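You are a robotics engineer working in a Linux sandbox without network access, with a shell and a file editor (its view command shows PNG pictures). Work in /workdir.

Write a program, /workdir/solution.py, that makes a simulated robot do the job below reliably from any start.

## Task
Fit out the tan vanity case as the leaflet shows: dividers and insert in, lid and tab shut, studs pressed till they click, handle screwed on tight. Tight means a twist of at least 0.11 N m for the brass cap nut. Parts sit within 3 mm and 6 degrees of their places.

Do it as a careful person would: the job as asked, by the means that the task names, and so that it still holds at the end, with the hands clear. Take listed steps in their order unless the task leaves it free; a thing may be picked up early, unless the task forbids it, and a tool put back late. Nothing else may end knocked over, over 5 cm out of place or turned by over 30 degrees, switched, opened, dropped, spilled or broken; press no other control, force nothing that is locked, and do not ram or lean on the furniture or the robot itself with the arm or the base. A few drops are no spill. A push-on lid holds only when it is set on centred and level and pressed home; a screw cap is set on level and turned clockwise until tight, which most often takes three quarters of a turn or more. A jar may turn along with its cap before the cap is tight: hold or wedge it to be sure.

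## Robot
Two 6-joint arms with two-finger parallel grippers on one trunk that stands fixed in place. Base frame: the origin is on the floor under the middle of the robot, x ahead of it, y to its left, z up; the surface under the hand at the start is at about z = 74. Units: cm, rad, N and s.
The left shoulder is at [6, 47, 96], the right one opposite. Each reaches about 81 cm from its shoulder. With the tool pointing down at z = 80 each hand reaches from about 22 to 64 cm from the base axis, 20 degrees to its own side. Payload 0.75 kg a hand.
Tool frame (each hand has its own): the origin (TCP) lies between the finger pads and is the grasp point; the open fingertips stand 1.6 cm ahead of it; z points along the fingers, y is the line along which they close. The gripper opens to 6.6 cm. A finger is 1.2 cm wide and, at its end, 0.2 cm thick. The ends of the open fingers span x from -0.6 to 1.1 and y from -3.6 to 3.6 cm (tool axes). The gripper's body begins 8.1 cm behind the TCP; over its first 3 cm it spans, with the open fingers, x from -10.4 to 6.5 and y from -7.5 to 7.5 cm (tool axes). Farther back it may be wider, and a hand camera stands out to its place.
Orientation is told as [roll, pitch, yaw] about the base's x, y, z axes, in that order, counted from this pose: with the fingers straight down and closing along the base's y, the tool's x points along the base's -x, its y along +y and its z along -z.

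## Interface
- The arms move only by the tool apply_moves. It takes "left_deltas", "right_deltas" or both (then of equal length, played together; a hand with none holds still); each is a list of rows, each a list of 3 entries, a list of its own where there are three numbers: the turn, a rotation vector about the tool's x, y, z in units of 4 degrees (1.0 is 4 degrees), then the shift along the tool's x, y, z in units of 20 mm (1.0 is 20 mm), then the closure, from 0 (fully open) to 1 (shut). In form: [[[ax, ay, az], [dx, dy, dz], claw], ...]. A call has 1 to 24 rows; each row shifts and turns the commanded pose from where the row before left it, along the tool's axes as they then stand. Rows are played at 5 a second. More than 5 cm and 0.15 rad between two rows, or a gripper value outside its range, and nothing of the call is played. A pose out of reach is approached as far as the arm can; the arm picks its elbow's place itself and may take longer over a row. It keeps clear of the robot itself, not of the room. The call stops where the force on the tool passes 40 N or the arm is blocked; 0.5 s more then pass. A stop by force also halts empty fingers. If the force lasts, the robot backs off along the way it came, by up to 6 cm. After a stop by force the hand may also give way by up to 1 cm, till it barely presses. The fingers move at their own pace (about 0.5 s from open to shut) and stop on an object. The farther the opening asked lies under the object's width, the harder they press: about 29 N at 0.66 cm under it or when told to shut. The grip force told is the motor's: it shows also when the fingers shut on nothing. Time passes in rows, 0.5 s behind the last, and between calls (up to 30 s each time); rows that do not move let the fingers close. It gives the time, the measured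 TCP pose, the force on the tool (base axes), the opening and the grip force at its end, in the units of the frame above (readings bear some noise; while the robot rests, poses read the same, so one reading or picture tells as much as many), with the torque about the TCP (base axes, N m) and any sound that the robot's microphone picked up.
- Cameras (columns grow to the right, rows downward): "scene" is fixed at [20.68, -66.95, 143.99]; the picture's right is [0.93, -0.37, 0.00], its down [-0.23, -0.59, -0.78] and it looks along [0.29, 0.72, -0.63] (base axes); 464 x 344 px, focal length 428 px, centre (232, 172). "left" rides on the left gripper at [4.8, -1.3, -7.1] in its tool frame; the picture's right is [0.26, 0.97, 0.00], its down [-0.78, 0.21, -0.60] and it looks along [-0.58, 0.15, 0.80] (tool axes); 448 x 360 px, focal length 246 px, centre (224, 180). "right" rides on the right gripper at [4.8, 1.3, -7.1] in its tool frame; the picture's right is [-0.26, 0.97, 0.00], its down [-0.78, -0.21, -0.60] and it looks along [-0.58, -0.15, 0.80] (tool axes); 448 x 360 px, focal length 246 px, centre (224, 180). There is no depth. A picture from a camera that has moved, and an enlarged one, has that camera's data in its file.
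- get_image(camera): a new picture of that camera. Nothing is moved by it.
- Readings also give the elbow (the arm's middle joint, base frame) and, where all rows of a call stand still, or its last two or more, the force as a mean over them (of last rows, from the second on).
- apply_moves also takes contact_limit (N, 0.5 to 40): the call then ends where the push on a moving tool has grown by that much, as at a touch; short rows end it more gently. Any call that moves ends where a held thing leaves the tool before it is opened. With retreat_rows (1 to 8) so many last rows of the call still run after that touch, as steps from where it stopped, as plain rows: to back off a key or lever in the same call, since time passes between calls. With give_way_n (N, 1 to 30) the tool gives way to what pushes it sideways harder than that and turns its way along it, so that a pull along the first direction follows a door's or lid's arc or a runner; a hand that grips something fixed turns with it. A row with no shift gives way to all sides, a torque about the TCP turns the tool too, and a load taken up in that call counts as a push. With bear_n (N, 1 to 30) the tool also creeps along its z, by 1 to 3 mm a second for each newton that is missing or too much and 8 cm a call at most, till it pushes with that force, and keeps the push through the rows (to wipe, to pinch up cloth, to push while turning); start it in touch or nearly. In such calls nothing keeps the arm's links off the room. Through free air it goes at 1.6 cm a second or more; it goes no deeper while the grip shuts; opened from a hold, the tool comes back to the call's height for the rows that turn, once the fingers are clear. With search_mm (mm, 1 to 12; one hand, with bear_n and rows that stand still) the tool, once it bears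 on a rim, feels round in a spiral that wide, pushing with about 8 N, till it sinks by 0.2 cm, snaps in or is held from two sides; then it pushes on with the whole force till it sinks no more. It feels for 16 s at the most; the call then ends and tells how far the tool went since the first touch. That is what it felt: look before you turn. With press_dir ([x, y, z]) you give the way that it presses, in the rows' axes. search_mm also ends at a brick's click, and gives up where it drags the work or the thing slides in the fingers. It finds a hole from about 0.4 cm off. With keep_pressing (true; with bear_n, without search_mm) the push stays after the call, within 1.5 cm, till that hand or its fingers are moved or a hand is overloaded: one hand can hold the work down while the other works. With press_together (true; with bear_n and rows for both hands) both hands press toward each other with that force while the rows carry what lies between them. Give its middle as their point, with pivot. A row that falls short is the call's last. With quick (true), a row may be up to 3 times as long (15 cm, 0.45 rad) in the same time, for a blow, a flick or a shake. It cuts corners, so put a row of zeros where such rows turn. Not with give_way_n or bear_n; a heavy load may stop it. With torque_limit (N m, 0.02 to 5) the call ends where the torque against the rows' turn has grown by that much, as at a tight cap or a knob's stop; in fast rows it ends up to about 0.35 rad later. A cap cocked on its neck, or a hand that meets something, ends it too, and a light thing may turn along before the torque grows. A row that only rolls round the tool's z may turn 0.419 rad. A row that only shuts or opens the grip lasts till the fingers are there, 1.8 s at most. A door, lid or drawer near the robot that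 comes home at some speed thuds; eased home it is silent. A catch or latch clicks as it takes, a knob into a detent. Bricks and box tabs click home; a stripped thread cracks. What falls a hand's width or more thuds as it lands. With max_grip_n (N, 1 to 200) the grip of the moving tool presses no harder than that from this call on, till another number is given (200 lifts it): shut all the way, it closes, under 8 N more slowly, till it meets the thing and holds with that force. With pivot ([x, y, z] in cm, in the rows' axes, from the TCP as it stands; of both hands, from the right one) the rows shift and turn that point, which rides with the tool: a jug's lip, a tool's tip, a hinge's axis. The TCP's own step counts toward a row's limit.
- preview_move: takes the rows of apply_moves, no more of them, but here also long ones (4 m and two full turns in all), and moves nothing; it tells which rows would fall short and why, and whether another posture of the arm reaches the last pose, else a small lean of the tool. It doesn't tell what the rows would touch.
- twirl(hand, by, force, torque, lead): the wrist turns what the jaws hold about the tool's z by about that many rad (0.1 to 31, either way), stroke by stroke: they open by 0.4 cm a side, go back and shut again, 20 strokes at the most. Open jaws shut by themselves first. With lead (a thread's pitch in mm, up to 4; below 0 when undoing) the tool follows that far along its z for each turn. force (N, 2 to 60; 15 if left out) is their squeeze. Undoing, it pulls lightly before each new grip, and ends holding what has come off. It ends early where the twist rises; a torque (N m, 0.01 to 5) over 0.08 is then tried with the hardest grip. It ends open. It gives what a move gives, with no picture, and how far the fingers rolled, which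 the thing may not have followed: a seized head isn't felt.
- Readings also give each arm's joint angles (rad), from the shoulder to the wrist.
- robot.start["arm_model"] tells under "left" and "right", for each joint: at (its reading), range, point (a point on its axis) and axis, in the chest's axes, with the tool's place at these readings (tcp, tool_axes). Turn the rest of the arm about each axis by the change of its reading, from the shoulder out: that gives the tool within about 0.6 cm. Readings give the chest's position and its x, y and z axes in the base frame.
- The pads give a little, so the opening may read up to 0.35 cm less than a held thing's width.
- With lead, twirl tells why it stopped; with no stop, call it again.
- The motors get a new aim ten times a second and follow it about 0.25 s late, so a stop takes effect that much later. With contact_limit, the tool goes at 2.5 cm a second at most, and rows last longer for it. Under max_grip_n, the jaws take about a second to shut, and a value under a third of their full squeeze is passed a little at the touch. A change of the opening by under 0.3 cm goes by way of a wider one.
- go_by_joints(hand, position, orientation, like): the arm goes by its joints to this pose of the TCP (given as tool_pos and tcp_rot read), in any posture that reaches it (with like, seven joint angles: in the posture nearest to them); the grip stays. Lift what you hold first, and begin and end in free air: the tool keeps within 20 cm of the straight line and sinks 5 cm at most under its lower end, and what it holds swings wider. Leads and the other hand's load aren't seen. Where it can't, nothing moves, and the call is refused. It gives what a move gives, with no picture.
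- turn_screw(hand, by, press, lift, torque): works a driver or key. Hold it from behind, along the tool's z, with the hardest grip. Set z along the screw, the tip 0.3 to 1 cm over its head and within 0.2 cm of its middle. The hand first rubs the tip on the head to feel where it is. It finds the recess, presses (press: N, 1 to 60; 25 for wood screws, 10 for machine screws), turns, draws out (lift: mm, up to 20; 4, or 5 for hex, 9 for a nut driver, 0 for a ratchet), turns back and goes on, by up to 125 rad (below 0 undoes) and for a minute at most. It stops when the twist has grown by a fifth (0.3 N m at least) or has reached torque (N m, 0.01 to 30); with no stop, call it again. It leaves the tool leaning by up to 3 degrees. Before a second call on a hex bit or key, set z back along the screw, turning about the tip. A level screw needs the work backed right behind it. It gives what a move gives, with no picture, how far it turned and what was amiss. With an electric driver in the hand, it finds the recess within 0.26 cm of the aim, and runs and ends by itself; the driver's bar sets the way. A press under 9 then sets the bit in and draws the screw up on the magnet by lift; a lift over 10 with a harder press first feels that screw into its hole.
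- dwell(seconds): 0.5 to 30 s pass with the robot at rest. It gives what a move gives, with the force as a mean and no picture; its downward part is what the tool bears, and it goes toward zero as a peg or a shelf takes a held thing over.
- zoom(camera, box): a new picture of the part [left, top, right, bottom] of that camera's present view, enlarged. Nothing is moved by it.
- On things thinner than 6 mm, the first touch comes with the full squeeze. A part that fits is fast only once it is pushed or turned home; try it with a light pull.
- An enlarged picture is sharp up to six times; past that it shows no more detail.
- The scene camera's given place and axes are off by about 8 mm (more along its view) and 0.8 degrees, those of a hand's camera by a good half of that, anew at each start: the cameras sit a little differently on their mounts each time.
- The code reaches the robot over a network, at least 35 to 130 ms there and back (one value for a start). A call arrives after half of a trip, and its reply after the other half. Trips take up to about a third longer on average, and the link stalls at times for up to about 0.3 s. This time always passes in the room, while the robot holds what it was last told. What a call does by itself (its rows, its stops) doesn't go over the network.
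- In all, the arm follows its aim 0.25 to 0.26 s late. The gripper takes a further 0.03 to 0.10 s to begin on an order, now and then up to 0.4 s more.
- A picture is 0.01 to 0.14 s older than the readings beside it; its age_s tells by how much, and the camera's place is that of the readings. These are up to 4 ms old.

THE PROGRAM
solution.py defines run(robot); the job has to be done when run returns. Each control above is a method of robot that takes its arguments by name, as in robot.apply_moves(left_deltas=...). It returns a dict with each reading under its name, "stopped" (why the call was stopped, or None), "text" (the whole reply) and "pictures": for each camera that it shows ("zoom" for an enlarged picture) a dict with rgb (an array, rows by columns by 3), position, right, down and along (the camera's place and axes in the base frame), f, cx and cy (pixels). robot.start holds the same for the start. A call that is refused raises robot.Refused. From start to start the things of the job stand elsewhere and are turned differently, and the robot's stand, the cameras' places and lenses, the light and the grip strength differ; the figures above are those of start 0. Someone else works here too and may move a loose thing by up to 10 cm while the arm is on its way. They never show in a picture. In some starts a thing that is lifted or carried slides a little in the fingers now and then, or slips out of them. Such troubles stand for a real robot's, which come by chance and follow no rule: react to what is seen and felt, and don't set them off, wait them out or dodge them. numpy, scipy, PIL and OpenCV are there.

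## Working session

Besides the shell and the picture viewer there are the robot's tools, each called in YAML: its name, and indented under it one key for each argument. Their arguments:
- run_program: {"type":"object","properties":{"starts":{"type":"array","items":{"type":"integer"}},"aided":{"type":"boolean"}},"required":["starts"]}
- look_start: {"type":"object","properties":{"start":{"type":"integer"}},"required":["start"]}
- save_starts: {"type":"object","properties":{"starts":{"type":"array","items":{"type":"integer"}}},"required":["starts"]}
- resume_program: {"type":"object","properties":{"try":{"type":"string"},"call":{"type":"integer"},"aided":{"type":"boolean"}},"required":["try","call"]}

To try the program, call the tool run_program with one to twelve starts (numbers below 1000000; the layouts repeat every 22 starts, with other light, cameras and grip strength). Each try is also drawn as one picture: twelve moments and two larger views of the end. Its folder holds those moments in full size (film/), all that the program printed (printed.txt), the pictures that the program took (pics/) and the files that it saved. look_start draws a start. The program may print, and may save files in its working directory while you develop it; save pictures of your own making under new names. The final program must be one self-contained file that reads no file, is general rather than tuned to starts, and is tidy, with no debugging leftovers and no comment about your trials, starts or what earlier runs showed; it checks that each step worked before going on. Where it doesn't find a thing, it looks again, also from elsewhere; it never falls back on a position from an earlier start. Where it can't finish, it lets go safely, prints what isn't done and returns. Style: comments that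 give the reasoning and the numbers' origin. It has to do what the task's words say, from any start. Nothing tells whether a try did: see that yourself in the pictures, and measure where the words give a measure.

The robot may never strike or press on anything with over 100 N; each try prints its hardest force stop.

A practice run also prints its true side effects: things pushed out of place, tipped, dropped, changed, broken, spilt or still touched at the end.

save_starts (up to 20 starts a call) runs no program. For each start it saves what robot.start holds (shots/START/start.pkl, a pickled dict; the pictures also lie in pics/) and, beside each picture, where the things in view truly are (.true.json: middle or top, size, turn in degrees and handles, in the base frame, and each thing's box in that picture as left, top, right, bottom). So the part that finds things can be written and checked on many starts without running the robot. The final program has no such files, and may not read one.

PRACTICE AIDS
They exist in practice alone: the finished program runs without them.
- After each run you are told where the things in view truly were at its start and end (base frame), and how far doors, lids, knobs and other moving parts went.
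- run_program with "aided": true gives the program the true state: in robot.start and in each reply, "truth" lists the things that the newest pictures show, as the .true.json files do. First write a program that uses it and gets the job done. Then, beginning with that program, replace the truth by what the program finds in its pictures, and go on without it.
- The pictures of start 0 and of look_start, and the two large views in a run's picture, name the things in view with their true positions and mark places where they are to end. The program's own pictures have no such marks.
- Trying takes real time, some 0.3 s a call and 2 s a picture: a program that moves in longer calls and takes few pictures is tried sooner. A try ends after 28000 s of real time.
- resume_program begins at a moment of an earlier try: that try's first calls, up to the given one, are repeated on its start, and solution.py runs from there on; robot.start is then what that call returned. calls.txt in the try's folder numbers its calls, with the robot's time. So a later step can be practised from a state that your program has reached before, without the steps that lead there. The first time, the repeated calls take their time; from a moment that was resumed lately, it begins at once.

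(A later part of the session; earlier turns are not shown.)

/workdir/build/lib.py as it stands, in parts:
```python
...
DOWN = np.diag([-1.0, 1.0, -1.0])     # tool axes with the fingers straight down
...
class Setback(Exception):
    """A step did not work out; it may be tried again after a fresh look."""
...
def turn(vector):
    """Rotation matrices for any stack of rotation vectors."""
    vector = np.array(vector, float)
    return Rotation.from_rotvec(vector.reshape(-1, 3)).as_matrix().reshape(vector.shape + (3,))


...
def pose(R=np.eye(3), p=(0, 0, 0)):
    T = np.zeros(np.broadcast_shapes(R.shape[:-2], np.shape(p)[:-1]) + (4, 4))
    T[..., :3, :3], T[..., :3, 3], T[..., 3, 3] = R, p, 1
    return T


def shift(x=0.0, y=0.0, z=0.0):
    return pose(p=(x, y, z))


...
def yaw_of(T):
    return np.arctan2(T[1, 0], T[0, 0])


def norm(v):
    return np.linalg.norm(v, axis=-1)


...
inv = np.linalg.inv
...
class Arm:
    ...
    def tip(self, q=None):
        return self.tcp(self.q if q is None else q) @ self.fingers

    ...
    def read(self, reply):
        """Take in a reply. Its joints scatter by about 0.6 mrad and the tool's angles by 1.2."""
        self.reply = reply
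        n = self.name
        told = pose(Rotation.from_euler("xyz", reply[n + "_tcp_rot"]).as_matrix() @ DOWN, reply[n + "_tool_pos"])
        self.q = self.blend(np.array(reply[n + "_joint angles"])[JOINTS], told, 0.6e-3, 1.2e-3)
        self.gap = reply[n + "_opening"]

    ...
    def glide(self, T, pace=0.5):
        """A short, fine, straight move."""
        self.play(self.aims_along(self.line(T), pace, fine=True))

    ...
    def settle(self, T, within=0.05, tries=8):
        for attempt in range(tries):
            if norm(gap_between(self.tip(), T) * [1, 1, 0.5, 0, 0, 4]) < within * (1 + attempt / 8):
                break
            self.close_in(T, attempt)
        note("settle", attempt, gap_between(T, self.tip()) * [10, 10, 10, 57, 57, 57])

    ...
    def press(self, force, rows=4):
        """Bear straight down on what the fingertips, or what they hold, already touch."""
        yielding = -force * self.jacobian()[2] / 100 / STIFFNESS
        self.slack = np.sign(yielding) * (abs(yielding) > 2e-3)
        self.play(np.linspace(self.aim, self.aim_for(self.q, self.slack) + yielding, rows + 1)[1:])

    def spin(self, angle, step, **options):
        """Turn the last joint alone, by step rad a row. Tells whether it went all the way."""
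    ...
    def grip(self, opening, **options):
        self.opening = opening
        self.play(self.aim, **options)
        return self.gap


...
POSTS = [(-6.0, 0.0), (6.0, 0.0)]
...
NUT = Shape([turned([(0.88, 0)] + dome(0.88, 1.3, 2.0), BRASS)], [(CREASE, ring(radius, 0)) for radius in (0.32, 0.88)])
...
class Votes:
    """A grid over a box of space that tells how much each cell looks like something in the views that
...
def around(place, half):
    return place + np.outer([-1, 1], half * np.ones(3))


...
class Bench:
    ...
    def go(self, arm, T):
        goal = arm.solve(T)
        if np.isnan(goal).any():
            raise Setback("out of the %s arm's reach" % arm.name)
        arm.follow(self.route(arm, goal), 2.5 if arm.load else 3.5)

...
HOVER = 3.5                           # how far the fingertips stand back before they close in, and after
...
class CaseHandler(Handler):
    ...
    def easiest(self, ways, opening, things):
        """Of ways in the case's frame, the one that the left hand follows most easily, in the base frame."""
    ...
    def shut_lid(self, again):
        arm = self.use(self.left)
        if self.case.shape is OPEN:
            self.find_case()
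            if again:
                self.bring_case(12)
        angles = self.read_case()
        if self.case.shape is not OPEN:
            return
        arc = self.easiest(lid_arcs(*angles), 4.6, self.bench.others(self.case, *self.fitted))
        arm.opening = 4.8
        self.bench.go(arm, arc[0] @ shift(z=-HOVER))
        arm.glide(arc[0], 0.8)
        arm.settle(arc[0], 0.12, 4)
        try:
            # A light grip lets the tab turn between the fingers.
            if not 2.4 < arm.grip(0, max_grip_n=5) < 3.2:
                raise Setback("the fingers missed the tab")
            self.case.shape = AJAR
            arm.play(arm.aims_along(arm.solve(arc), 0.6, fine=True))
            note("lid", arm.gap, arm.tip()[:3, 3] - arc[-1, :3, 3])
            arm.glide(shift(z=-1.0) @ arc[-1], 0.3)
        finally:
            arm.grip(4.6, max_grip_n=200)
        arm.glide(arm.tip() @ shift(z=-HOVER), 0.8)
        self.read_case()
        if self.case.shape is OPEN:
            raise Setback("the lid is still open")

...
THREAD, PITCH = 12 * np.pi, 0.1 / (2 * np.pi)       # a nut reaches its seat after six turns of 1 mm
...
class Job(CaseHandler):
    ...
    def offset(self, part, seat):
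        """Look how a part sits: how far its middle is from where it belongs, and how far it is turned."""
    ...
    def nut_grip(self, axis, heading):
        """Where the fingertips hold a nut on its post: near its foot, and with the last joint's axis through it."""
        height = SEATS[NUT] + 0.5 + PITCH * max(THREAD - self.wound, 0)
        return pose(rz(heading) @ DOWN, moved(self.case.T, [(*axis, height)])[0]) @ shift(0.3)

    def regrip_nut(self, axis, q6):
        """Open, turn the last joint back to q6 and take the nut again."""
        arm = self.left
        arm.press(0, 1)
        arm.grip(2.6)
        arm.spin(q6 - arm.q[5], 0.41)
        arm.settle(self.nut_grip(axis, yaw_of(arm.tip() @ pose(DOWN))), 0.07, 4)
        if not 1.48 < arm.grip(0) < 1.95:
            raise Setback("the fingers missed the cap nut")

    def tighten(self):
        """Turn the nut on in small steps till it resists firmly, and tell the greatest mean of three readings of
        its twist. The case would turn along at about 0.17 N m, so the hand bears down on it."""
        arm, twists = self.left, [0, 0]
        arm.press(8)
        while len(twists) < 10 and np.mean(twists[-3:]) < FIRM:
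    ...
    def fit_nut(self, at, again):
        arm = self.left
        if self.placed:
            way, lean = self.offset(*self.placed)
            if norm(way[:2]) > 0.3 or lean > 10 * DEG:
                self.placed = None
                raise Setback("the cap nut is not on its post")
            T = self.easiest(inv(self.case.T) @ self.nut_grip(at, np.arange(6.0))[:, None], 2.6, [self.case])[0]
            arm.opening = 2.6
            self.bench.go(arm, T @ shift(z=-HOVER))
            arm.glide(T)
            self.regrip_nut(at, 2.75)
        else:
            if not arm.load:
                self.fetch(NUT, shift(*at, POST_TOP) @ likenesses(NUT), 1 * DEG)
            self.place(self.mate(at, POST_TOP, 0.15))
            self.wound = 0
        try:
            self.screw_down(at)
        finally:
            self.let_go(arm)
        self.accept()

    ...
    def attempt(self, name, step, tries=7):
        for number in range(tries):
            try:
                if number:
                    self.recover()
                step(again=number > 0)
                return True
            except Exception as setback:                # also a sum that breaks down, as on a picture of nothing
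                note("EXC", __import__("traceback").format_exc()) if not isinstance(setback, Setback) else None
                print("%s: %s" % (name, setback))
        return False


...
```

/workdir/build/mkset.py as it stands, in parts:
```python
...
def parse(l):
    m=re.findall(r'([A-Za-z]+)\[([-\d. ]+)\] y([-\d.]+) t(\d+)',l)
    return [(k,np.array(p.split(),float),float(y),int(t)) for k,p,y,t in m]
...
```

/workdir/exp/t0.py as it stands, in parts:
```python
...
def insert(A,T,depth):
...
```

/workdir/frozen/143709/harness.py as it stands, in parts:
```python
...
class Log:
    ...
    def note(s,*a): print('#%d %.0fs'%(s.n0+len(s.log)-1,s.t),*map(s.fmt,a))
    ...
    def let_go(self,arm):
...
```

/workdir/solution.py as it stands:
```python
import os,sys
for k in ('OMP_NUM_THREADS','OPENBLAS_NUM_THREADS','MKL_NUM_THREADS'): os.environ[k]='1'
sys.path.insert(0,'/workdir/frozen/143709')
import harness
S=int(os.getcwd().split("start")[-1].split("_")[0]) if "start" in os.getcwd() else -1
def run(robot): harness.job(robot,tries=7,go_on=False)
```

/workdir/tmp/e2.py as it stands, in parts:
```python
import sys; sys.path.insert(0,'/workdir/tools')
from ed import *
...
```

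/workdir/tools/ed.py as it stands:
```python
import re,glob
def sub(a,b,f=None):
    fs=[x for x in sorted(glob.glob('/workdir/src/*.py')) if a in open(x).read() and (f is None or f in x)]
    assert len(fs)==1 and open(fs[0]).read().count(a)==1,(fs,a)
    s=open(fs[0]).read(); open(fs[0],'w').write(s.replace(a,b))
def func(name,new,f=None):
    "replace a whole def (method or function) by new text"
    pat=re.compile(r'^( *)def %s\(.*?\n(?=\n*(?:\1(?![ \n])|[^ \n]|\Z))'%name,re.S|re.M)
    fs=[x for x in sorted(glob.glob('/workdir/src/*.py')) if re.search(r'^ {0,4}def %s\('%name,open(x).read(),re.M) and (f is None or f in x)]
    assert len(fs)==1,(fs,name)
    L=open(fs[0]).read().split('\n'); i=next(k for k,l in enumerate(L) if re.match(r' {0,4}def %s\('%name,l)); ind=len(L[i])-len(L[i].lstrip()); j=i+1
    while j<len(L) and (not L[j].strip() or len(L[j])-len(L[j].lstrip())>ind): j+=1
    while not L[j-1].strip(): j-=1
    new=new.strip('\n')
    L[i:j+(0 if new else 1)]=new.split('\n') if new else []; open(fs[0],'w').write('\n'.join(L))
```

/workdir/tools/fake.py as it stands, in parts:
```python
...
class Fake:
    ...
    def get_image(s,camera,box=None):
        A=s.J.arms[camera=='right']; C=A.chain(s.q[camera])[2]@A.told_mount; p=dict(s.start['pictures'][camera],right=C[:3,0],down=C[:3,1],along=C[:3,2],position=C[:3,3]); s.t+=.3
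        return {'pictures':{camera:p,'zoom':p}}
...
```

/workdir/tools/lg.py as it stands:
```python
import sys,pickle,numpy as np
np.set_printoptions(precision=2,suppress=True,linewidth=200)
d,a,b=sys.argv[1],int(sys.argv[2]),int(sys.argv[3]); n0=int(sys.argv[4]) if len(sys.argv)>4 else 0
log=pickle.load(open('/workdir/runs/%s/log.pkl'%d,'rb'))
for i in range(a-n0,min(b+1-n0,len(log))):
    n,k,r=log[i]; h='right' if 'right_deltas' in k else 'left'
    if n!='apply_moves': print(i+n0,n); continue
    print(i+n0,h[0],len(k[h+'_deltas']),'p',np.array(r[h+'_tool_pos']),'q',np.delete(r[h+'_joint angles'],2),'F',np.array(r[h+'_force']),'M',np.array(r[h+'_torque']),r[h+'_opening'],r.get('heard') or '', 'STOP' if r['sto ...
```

```bash
cd /workdir; for d in runs/051_*; do grep -h -E "twists|===== 15" $d/out.txt | sed 's/.*twists 8 //; s/\] \([0-9.]*\) .*/] \1/; s/.*=====.*/||/; s/0\././g' | tr '\n' ' ' | sed "s/^/${d##*start} /"; echo; done; python tools/lg.py 051_start101 804 811 | cut -c1-140
```

```text
100 [.03 .13 .09 .19 .24 .26] 1.65 || [.11 .16 .22 .13 .25] 1.68 
101 [.17 .14 .23 .23 .18] 1.63 || [.09 .12 .17 .11 .21 .24 .26] 1.63 
102 [.09 .12 .16 .11 .2 .26 .12 .24] 1.57 || [.08 .16 .22 .17 .1 .06 .29 .29] 1.55 
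103 [.09 .15 .17 .25 .26] 1.63 || [.21 .2 .22] 1.66 
104 [.08 .18 .17 .16 .13 .15 .1 .09] 1.67 [.18 .22 .27] 1.67 || [.07 .13 .14 .23 .22 .29] 1.62 
105 [-.05 .12 .12 .19 .25 .31] 1.58 || [.18 .11 .12 .15 .16 .09 .15 .15] 1.67 [.16 .1 .15 .04 -.02 -.04 .11 .11] 1.56 [.11 .09 .03 -.04 0 .07 .14 .28] 1.58 
106 [.12 .12 .15 .13 .14 .09 .13 .15] 1.64 [.15 .06 .14 .14 .26 .18 .17] 1.56 || [.03 .07 .05 .1 .01 -.03 .04 .07] 1.66 [.1 .06 -.04 .22 .07 .12 .11 .06] 1.35 [.12 .06 .05 .1 .13 .19 .34] 1.46 
107 [.18 .16 .2 .09 .16 .04 .06 .09] 1.63 [.08 .1 .18 .19 .1 .2 .22 .24] 1.54 || [.11 .12 .1 .14 .18 .21 .24] 1.61 
108 [.01 .02 .02 .02 .02 .05 .04 -0] 1.69 [.04 -0 .09 .06 .08 .1 .13 .17] 1.58 [.15 .24 .31] 1.58 || [-.01 .02 .02 .06 .05 0 .02 .04] 1.69 [.14 .2 .18 .22] 1.66 
109 [-0 .02 0 .07 .11 .15 .14 .22] 1.59 [.07 .04 .06 -0 .01 .04 .17 .18] 1.59 [.15 .11 .15 .01 .01 -.06 -.03 .05] 1.59 || [.05 .07 .08 .14 .16 .13 .1 .11] 1.68 [0 .01 -.02 -.05 .12 .2 .28] 1.59 
110 [.23 .18 .15 .17 .04 .07 -.02 .13] 1.57 [.23 .27 .17] 1.57 || [.12 .09 .06 .06 .11 .04 .11 .1] 1.59 [.13 .13 .11 .09 .12 .14 .07 .06] 1.51 [.14 .11 .11 .12 .13 .19 .11 .11] 1.57 [.21 .14 .02 .19 .15 .14 .19 .13] 1.28 
111 [.12 .2 .27 .26] 1.65 || [.06 .06 .09 .17 .15 .14 .16 .19] 1.62 [.18 .19 .29] 1.67 
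804 l 1 p [37.46  4.   86.4 ] q [ 0.93  0.73  1.12  0.04  1.3  -2.74] F [ 0.6 -0.4 -0.7] M [-0.11 -0.1   0.  ] 1.59  
805 l 1 p [37.36  3.95 86.43] q [ 0.93  0.73  1.12  0.04  1.3  -2.74] F [ 0.2  1.7 -1.6] M [-0.12 -0.1  -0.01] 2.59  
806 l 14 p [37.77  4.42 86.42] q [0.92 0.72 1.12 0.04 1.3  2.74] F [-2.5  7.6 -2.7] M [-0.13 -0.13 -0.04] 2.59  
807 l 2 p [37.79  4.19 86.56] q [0.92 0.72 1.12 0.04 1.29 2.75] F [ 2.2  0.  -1. ] M [ 0.1   0.12 -0.08] 2.59  
808 l 2 p [37.79  4.16 86.55] q [0.92 0.72 1.12 0.04 1.29 2.75] F [ 6.5 -6.   3. ] M [ 0.14  0.07 -0.1 ] 2.59  
809 l 2 p [37.76  4.19 86.55] q [0.92 0.72 1.13 0.04 1.29 2.75] F [ 0.3  1.6 -1.4] M [-0.06 -0.16  0.02] 2.55  
810 l 2 p [37.7   4.22 86.53] q [0.92 0.71 1.14 0.04 1.28 2.75] F [ 4.5 -3.5 -0.3] M [-0.07 -0.07  0.01] 2.55  
811 l 1 p [36.97  3.85 86.59] q [0.93 0.71 1.14 0.04 1.29 2.75] F [-2.5  3.2 -1.3] M [-0.09 -0.17  0.01] 0.0  
```

```bash
cd /workdir; cp -r src tmp/src_051; cat > tmp/e3.py <<'EOF'
import sys; sys.path.insert(0,'/workdir/tools')
from ed import *
func('regrip_nut','''
    def regrip_nut(self, axis, q6):
        """Open, turn the last joint back to q6 and take the nut again. Down at the nut's foot the open fingers
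        would sweep within 3 mm of the handle's strap, so they rise for the turn."""
        arm = self.left
        arm.press(0, 1)
        arm.grip(2.8)
        arm.glide(shift(z=1.2) @ self.nut_grip(axis, yaw_of(arm.tip() @ pose(DOWN))))
        arm.spin(q6 - arm.q[5], 0.41)
        T = self.nut_grip(axis, yaw_of(arm.tip() @ pose(DOWN)))
        arm.glide(T, 0.4)
        arm.settle(T, 0.07, 4)
        if not 1.48 < arm.grip(0) < 1.95:
            raise Setback("the fingers missed the cap nut")
''')
sub('''np.arange(6.0))[:, None], 2.6, [self.case])[0]
            arm.opening = 2.6
            self.bench.go(arm, T @ shift(z=-HOVER))
            arm.glide(T)
''','''np.arange(6.0))[:, None], 2.8, [self.case])[0]
            arm.opening = 2.8
            self.bench.go(arm, T @ shift(z=-HOVER))
''')
EOF
python tmp/e3.py; cat >> build/harness.py <<'EOF'

def retest(which):
    "take fitted nuts again and turn them on, logging how they truly turn on the case"
    def post(J,L):
        arm=J.left
        def truth(part):
            L.get_image(camera='left'); n=min((t for t in L.truth if t['name'].endswith('cap nut')),key=lambda t:norm(part.middle-t['centre']),default=None)
            c=next((t for t in L.truth if t['name'].endswith('leather handle')),None)
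            return n and n.get('yaw'),c and c.get('yaw'),n and n['centre']
        for k in which:
            at=POSTS[k]; part=next(p for p,s in J.fitted.items() if p.shape is NUT and abs(s[0,3]-at[0])<1); J.wound=THREAD+.1
            J.offset(part,J.fitted[part])
            T=J.easiest(inv(J.case.T)@J.nut_grip(at,np.arange(6.0))[:,None],2.8,[J.case])[0]; arm.opening=2.8; J.bench.go(arm,T@shift(z=-HOVER)); J.regrip_nut(at,0.0)
            arm.press(8); L.note('T0',k,arm.gap,*truth(part))
            for i in range(6):
                arm.spin(-0.07,0.08); L.note('T',round(arm.reply['left_torque']@-arm.command[:3,2],2),arm.gap,*truth(part))
            J.let_go(arm)
    return post
EOF
ls runs/051_start110/ck_* | tail -1; ls runs/051_start109/ck_* | tail -1; tools/fk 80 88; tools/dev "ck='051_start110/ck_1047.pkl',first=99,post=harness.retest([1,0])"
```

```text
runs/051_start110/ck_1047.pkl
runs/051_start109/ck_0859.pkl
047_start80 stan l3 divi 2 divi 2 inse 0 lid tab stud 0 stud 1 stud 2 stud inf r2 0 coll 1 coll 4 hand 0 cap  0 cap  inf l4 0 | 1046 s, cpu 54
047_start88 stan l1 divi 2 divi 2 inse 0 lid tab stud 2 stud inf r1 0 stud inf r2 0 stud inf r1 0 coll 1 coll inf r1 1 hand 1 cap  inf r1 0 cap  inf r2 0 | 1204 s, cpu 62
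/workdir/frozen/153742
```

resume_program:
  try: "051_start110"
  call: 1047
  aided: true

```text
start 110: the program ran to its end; ended at 1820 s after 63 calls; force stops 0; side effects: none; picture: runs/052_start110/film.png
truly, at the start (base frame, cm): tan vanity case middle [52.2, 9.4, 77.9], turned 72.0 degrees; long divider middle [52.7, 27.8, 76.8], turned 9.0 degrees; short divider middle [53.4, 23.5, 76.8], turned 9.0 degrees; cream jewellery insert middle [35.5, 4.2, 75.3], turned 95.0 degrees; leather handle middle [32.0, 23.1, 75.5], turned -106.0 degrees; brass handle collar middle [52.2, -14.2, 75.3], turned 59.0 degrees; brass handle collar middle [29.8, -8.1, 74.3], turned 56.0 degrees; brass cap nut middle [53.4, -23.4, 74.9], turned 177.0 degrees; brass cap nut middle [35.8, -24.2, 75.0], turned 75.0 degrees; brass corner stud middle [53.7, -25.8, 74.8], turned -50.0 degrees; brass corner stud middle [46.2, -24.8, 74.8], turned -14.0 degrees; brass corner stud middle [62.2, -17.1, 74.8], turned 111.0 degrees; brass corner stud middle [28.5, -14.4, 74.8], turned -176.0 degrees; closing tab middle [43.4, 12.3, 94.7], turned to 85.0 degrees (shut 0.0, open 100.0); vanity case lid middle [45.1, 11.7, 87.1], turned to 102.0 degrees (shut 0.0, open 102.0); divider stand middle [53.1, 25.7, 75.0], turned -81.0 degrees
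truly, at the end (base frame, cm): tan vanity case middle [39.8, 35.5, 77.9], turned 169.0 degrees; leather handle middle [39.8, 35.6, 85.4], turned -11.0 degrees; brass handle collar middle [33.9, 36.6, 83.6], turned -71.0 degrees; brass handle collar middle [45.7, 34.4, 83.6], turned -165.0 degrees; brass cap nut middle [33.9, 36.6, 85.3], turned 172.0 degrees; brass cap nut middle [45.7, 34.4, 85.3], turned 160.0 degrees; brass corner stud middle [33.1, 40.9, 83.5], turned 120.0 degrees; brass corner stud middle [31.6, 32.9, 83.5], turned 0.0 degrees; brass corner stud middle [46.4, 30.1, 83.5], turned 131.0 degrees; brass corner stud middle [47.9, 38.2, 83.5], turned -95.0 degrees; vanity case lid middle [39.8, 35.5, 82.5], turned to -0.0 degrees (shut 0.0, open 102.0); closing tab middle [40.8, 41.2, 80.8], turned to 0.0 degrees (shut 0.0, open 100.0); brown oil bottle middle [35.8, 43.4, 77.3], turned -89.0 degrees; divider stand middle [54.4, 25.9, 75.0], turned -87.0 degrees; white cleaner bottle middle [35.8, 49.3, 77.7], turned -90.0 degrees; grey suede eraser middle [29.8, 46.3, 75.5], turned -94.0 degrees
truly, parts that move: closing tab turns from 0 (shut) to 100 (open) degrees: 85 at the start, 0 to 100 on the way, 0 at the end; vanity case lid turns from 0 (shut) to 102 (open) degrees: 102 at the start, -0 to 102 on the way, -0 at the end
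```

```bash
cd /workdir; grep -E " T0? |Error|Setback|sits" runs/052_*/out.txt | cut -c1-150; tools/dev "ck='051_start109/$(basename $(ls runs/051_start109/ck_* | tail -1))',first=99,post=harness.retest([0,1])"
```

```text
#1052 1760s sits [0.46 0.46] [-0.24 0.06 0.49] 0.76 N[34.42 36.73 85.5] y140.9 t1 (true [34.4 36.7 85.3] y-175.0 t0)
#1065 1777s T0 1 1.59 -175.00 -10.00 [34.4, 36.7, 85.3]
#1067 1778s T 0.33 1.59 -177.00 -10.00 [34.4, 36.7, 85.3]
#1069 1779s T 0.31 1.59 180.00 -10.00 [34.4, 36.7, 85.3]
#1071 1780s T 0.32 1.59 176.00 -10.00 [34.4, 36.7, 85.3]
#1073 1781s T 0.37 1.59 174.00 -10.00 [34.4, 36.7, 85.3]
#1075 1782s T 0.37 1.62 173.00 -10.00 [34.4, 36.7, 85.3]
#1077 1783s T 0.36 1.65 173.00 -10.00 [34.4, 36.7, 85.3]
#1084 1794s sits [0.52 0.52] [0.73 0.27 0.63] 0.66 N[46.25 34.71 85.48] y-39.2 t1 (true [46.2 34.7 85.3] y165.0 t0)
#1095 1810s T0 0 1.68 165.00 -10.00 [46.2, 34.6, 85.3]
#1097 1811s T 0.07 1.68 165.00 -10.00 [46.2, 34.6, 85.3]
#1099 1812s T 0.09 1.65 165.00 -10.00 [46.2, 34.6, 85.3]
#1101 1813s T 0.18 1.65 165.00 -10.00 [46.2, 34.6, 85.3]
#1103 1814s T -0.04 1.59 165.00 -10.00 [46.2, 34.6, 85.3]
#1105 1815s T 0.08 1.57 165.00 -10.00 [46.1, 34.6, 85.3]
#1107 1816s T 0.17 1.57 161.00 -10.00 [46.1, 34.6, 85.3]
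/workdir/frozen/161205
```

```bash
cd /workdir; for d in runs/051_*; do echo -n "${d##*start}: snaps $(grep -c -i '!!.*snap' $d/out.txt) pops $(grep -c -i '!!.*pop' $d/out.txt) thuds $(grep -c -i '!!.*thud' $d/out.txt) cracks $(grep -c -i 'crack' $d/out.txt) "; grep -h " sits" $d/out.txt | grep -E "Lo\[|Sh\[|In\[" | sed -E 's/.*\] \[([^]]*)\] ([0-9.]+) (..)\[.*/\3[\1]/' | tr '\n' ' '; echo; done
python - <<'EOF'
import sys; sys.path.insert(0,'/workdir/tools')
from ed import *
sub("except Exception as setback:                # also a sum that breaks down, as on a picture of nothing","except Exception as setback:                # a calculation can break down too, as on a blank picture")
EOF
tools/final; python - <<'EOF'
import ast,collections
t=ast.parse(open('/workdir/solution.py').read())
loads=collections.Counter(n.id for n in ast.walk(t) if isinstance(n,ast.Name) and isinstance(n.ctx,ast.Load))
attrs=collections.Counter(n.attr for n in ast.walk(t) if isinstance(n,ast.Attribute) and isinstance(n.ctx,ast.Load))
for n in ast.walk(t):
    if isinstance(n,ast.FunctionDef):
        if not loads[n.name] and not attrs[n.name] and n.name not in('run','__init__'): print('unused def',n.name)
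        L={m.id for m in ast.walk(n) if isinstance(m,ast.Name) and isinstance(m.ctx,ast.Load)}
        S={m.id for m in ast.walk(n) if isinstance(m,ast.Name) and isinstance(m.ctx,ast.Store)}|{a.arg for a in n.args.args}
        if S-L-{'_','self','again'}: print(n.name,S-L-{'_','self','again'})
    if isinstance(n,ast.Attribute) and isinstance(n.ctx,ast.Store) and not attrs[n.attr]: print('attr',n.attr)
for n in t.body:
    if isinstance(n,ast.Assign):
        for m in ast.walk(n):
            if isinstance(m,ast.Name) and isinstance(m.ctx,ast.Store) and not loads[m.id]: print('global',m.id)
EOF
grep -n -i -E '(#|""").*\b(starts?|runs|earlier|tuned|debug|practice|truth)\b' solution.py | cut -c1-150
```

```text
100: snaps 5 pops 1 thuds 1 cracks 0 Lo[0.21 -0.7 -1.24] Sh[-0.65 -0.8 -0.99] In[-0.34 -0.96 -1.04] 
101: snaps 4 pops 0 thuds 1 cracks 0 Lo[-0.23 -0.33 -0.28] Sh[0.36 -0.55 -0.72] In[-0.92 -0.51 -0.96] 
102: snaps 4 pops 0 thuds 1 cracks 0 Lo[0.39 -0.31 -0.13] Sh[0.02 0.39 -0.44] In[-1.8 -1.7 0.26] 
103: snaps 5 pops 1 thuds 1 cracks 0 Lo[-0.08 0.21 -0.1] Sh[0.72 0.49 0.61] In[-0.68 -0.98 0.77] 
104: snaps 4 pops 0 thuds 0 cracks 0 Lo[0.86 -0.1 -0.76] Sh[-0.49 0.77 -0.68] In[0.22 -0.22 -0.87] 
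105: snaps 4 pops 0 thuds 0 cracks 0 Lo[-0.15 -0.09 0.06] Sh[0.36 0.03 0.83] In[0.01 0.1 0.47] 
106: snaps 4 pops 0 thuds 1 cracks 0 Lo[0.71 -0.12 -0.65] Sh[-0.37 -0.01 -0.46] In[0.8 1.49 -0.77] 
107: snaps 4 pops 0 thuds 1 cracks 0 Lo[0.26 -0.22 0.16] Sh[0.05 -0.38 0.18] In[-0.75 -0.83 0.27] 
108: snaps 4 pops 0 thuds 1 cracks 0 Lo[0.88 -0.28 -0.2] Sh[-0.85 -1.38 0.32] In[0.31 0.45 -0.22] 
109: snaps 4 pops 0 thuds 2 cracks 0 Lo[-0.1 -0.3 0.13] Sh[0.1 0.08 0.24] In[-0.45 -1.04 0.4] 
110: snaps 4 pops 0 thuds 1 cracks 0 Lo[0.72 -0.08 0.68] Sh[-0.08 0.09 0.19] In[-0.61 -0.79 -0.23] 
111: snaps 4 pops 0 thuds 1 cracks 0 Lo[-0.39 -0.95 -0.91] Sh[-1.15 0.08 -1.08] In[-0.5 -1.45 -0.54] 
2548 solution.py
0
attr count
global _
570:        """Negative inside; a little short of the truth off the edges."""
698:# The kit, as measured in enlarged pictures. Each part's origin is the middle of its underside, and x runs
1197:        """A joint path to a goal: straight if that is clear, else rising at the start and sinking at the end.
2197:# Twists in N m. A nut that runs free reads 0.02, and readings scatter by as much again, so TIGHT makes sure of the
2378:        """Start the held part on a post or in a hole, whose mouth it meets at the height entry. It has
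2459:                self.wound -= 1       # it still runs free, so it has not followed all the turns
```

```bash
cd /workdir; for d in runs/051_*; do awk -v s=${d##*start} '/=====/{st=$4" "$5" "$6} /!!.*(thud|pop)/{print s, st, $0}' $d/out.txt | sed 's/  */ /g' | cut -c1-90; done; grep -h -E '!!.*(snap|pop)' runs/051_start100/out.txt runs/051_start103/out.txt | awk '{printf "%s %s%s; ", $1, $5, $6}'; echo; grep -n "\.count\b" src/*.py
```

```text
100 5 the lid #256 426s !! thud
100 9 stud 3 #394 635s !! pop
101 5 the lid #240 403s !! thud
102 5 the lid #276 499s !! thud
103 5 the lid #225 376s !! thud
103 8 stud 2 #332 548s !! pop
106 5 the lid #255 433s !! thud
107 5 the lid #246 409s !! thud
108 5 the lid #255 473s !! thud
109 5 the lid #253 444s !! thud
109 15 cap nut #855 1368s !! thud
110 5 the lid #245 425s !! thud
111 5 the lid #256 445s !! thud
#293 ; #328 ; #393 ; #394 ; #409 ; #463 ; #268 ; #331 ; #332 ; #345 ; #376 ; #419 ; 
src/55_find.py:32:        self.share, self.count = [values.reshape(self.places.shape[:3]) for values in (total / (count + 0.5), count)]
```

```bash
cd /workdir; grep -h " lid [0-9]" runs/051_*/out.txt | tr '\n' ';'; echo; python tools/lg.py 051_start100 253 259 | cut -c1-150;  python tools/lg.py 051_start109 852 856 | cut -c1-150
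```

```text
#255 425s lid 2.99 [0.06 0.09 -0.19];#239 402s lid 3.00 [-0.13 -0.01 -0.03];#275 498s lid 3.00 [0.18 -0.23 0.1];#224 375s lid 2.98 [-0.02 -0.07 -0.02];#253 434s lid 2.98 [0.02 0.18 -0.09];#224 379s lid 2.99 [0.05 -0.13 -0.06];#254 432s lid 2.99 [0.12 -0.09 0.18];#245 407s lid 2.99 [-0.02 -0.04 0.44];#254 471s lid 2.99 [0.15 0.02 0.34];#252 442s lid 2.99 [-0.08 -0.01 0.27];#245 425s lid 2.99 [-0.14 0.05 -0.21];#255 444s lid 3.00 [0.03 0.09 0.02];
253 l 1 p [25.27 30.52 96.55] q [ 0.84 -0.37  2.28 -0.19  1.14  0.92] F [-1.   1.3  3.6] M [-0.26 -0.05 -0.01] 2.98  
254 l 21 p [36.63 31.43 94.51] q [0.42 0.15 1.78 0.08 1.41 0.41] F [-4.9  3.2 -0.6] M [ 0.06 -0.23 -0.04] 2.99  
255 l 21 p [43.11 31.96 84.13] q [0.29 0.73 1.33 0.18 1.68 0.27] F [-6.4  2.7  0.3] M [ 0.06 -0.17 -0.02] 2.99  
256 l 3 p [43.14 31.95 83.43] q [0.29 0.73 1.34 0.18 1.66 0.27] F [2.3 1.  3.7] M [ 0.05  0.22 -0.07] 2.99 thud 
257 l 1 p [42.96 31.68 83.21] q [0.3  0.74 1.34 0.18 1.65 0.26] F [2.2 0.5 1.1] M [ 0.09  0.19 -0.05] 4.59  
258 l 4 p [44.74 31.85 86.  ] q [0.29 0.75 1.22 0.18 1.76 0.27] F [-8.3  0.8  0.5] M [-0.14 -0.19  0.04] 4.59  
259 l 14 p [47.59 31.56 92.23] q [ 0.3   0.63  1.15  0.13  1.76 -1.24] F [ 2.8 -0.5 -2.4] M [-0.03  0.15 -0.02] 6.59  
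852 l 1 p [41.89 25.48 86.2 ] q [ 0.51  0.39  1.72  0.06  1.08 -0.51] F [0.2 0.6 7.5] M [-0.07 -0.15  0.29] 1.59  
853 l 2 p [41.87 25.47 86.2 ] q [ 0.51  0.39  1.72  0.07  1.08 -0.51] F [-0.1  1.1 -0.5] M [-0.09 -0.29  0.  ] 1.59  
854 l 1 p [41.78 25.39 86.22] q [ 0.52  0.39  1.72  0.07  1.08 -0.51] F [-2.4  2.  -2.1] M [-0.09 -0.19  0.05] 2.6  
855 l 5 p [41.8  25.37 89.86] q [ 0.52  0.33  1.67  0.07  1.18 -0.51] F [ 1.1 -0.9 -3.9] M [-0.06 -0.18 -0.03] 2.6 thud 
856 l 5 p [41.2  27.5  93.39] q [ 0.44  0.12  1.87  0.16  1.   -0.5 ] F [ 7.  -3.1 -0.5] M [ 0.08  0.12 -0.06] 6.6  
```

```bash
cd /workdir; python - <<'EOF'
import sys; sys.path.insert(0,'/workdir/tools')
from ed import *
sub("        self.share, self.count = [values.reshape(self.places.shape[:3]) for values in (total / (count + 0.5), count)]","        self.share = (total / (count + 0.5)).reshape(self.places.shape[:3])")
sub("            arm.glide(shift(z=-1.0) @ arc[-1], 0.3)\n","            arm.glide(shift(z=-1.0) @ arc[-1], 0.12)    # eased home, since the hand may be some mm high\n")
EOF
tools/fk 100 101; tools/final; cp solution.py tmp/solution_053.py; cp -r src tmp/src_053; cd build; OMP_NUM_THREADS=1 python - <<'EOF'
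import importlib.util, numpy as np
spec=importlib.util.spec_from_file_location('s','/workdir/solution.py'); m=importlib.util.module_from_spec(spec); spec.loader.exec_module(m)
print(m.Votes([],[],m.around(np.array([40,0,75.]),2),1.0,None).share.shape)
EOF
```

```text
051_start101 stan divi 2 divi 2 inse 0 lid tab stud 1 stud 2 stud 4 stud inf r1 1 coll 0 coll inf r2 1 hand 0 cap  inf r1 0 cap  inf r1 0 | 1081 s, cpu 21
051_start100 stan l2 divi 2 divi 2 inse 0 lid tab stud 0 stud 1 stud 3 stud 3 coll 2 coll 8 r2 1 hand 0 cap  inf l4 0 cap  inf l6 0 | 1012 s, cpu 27
2548 solution.py
0
(4, 4, 4)
```

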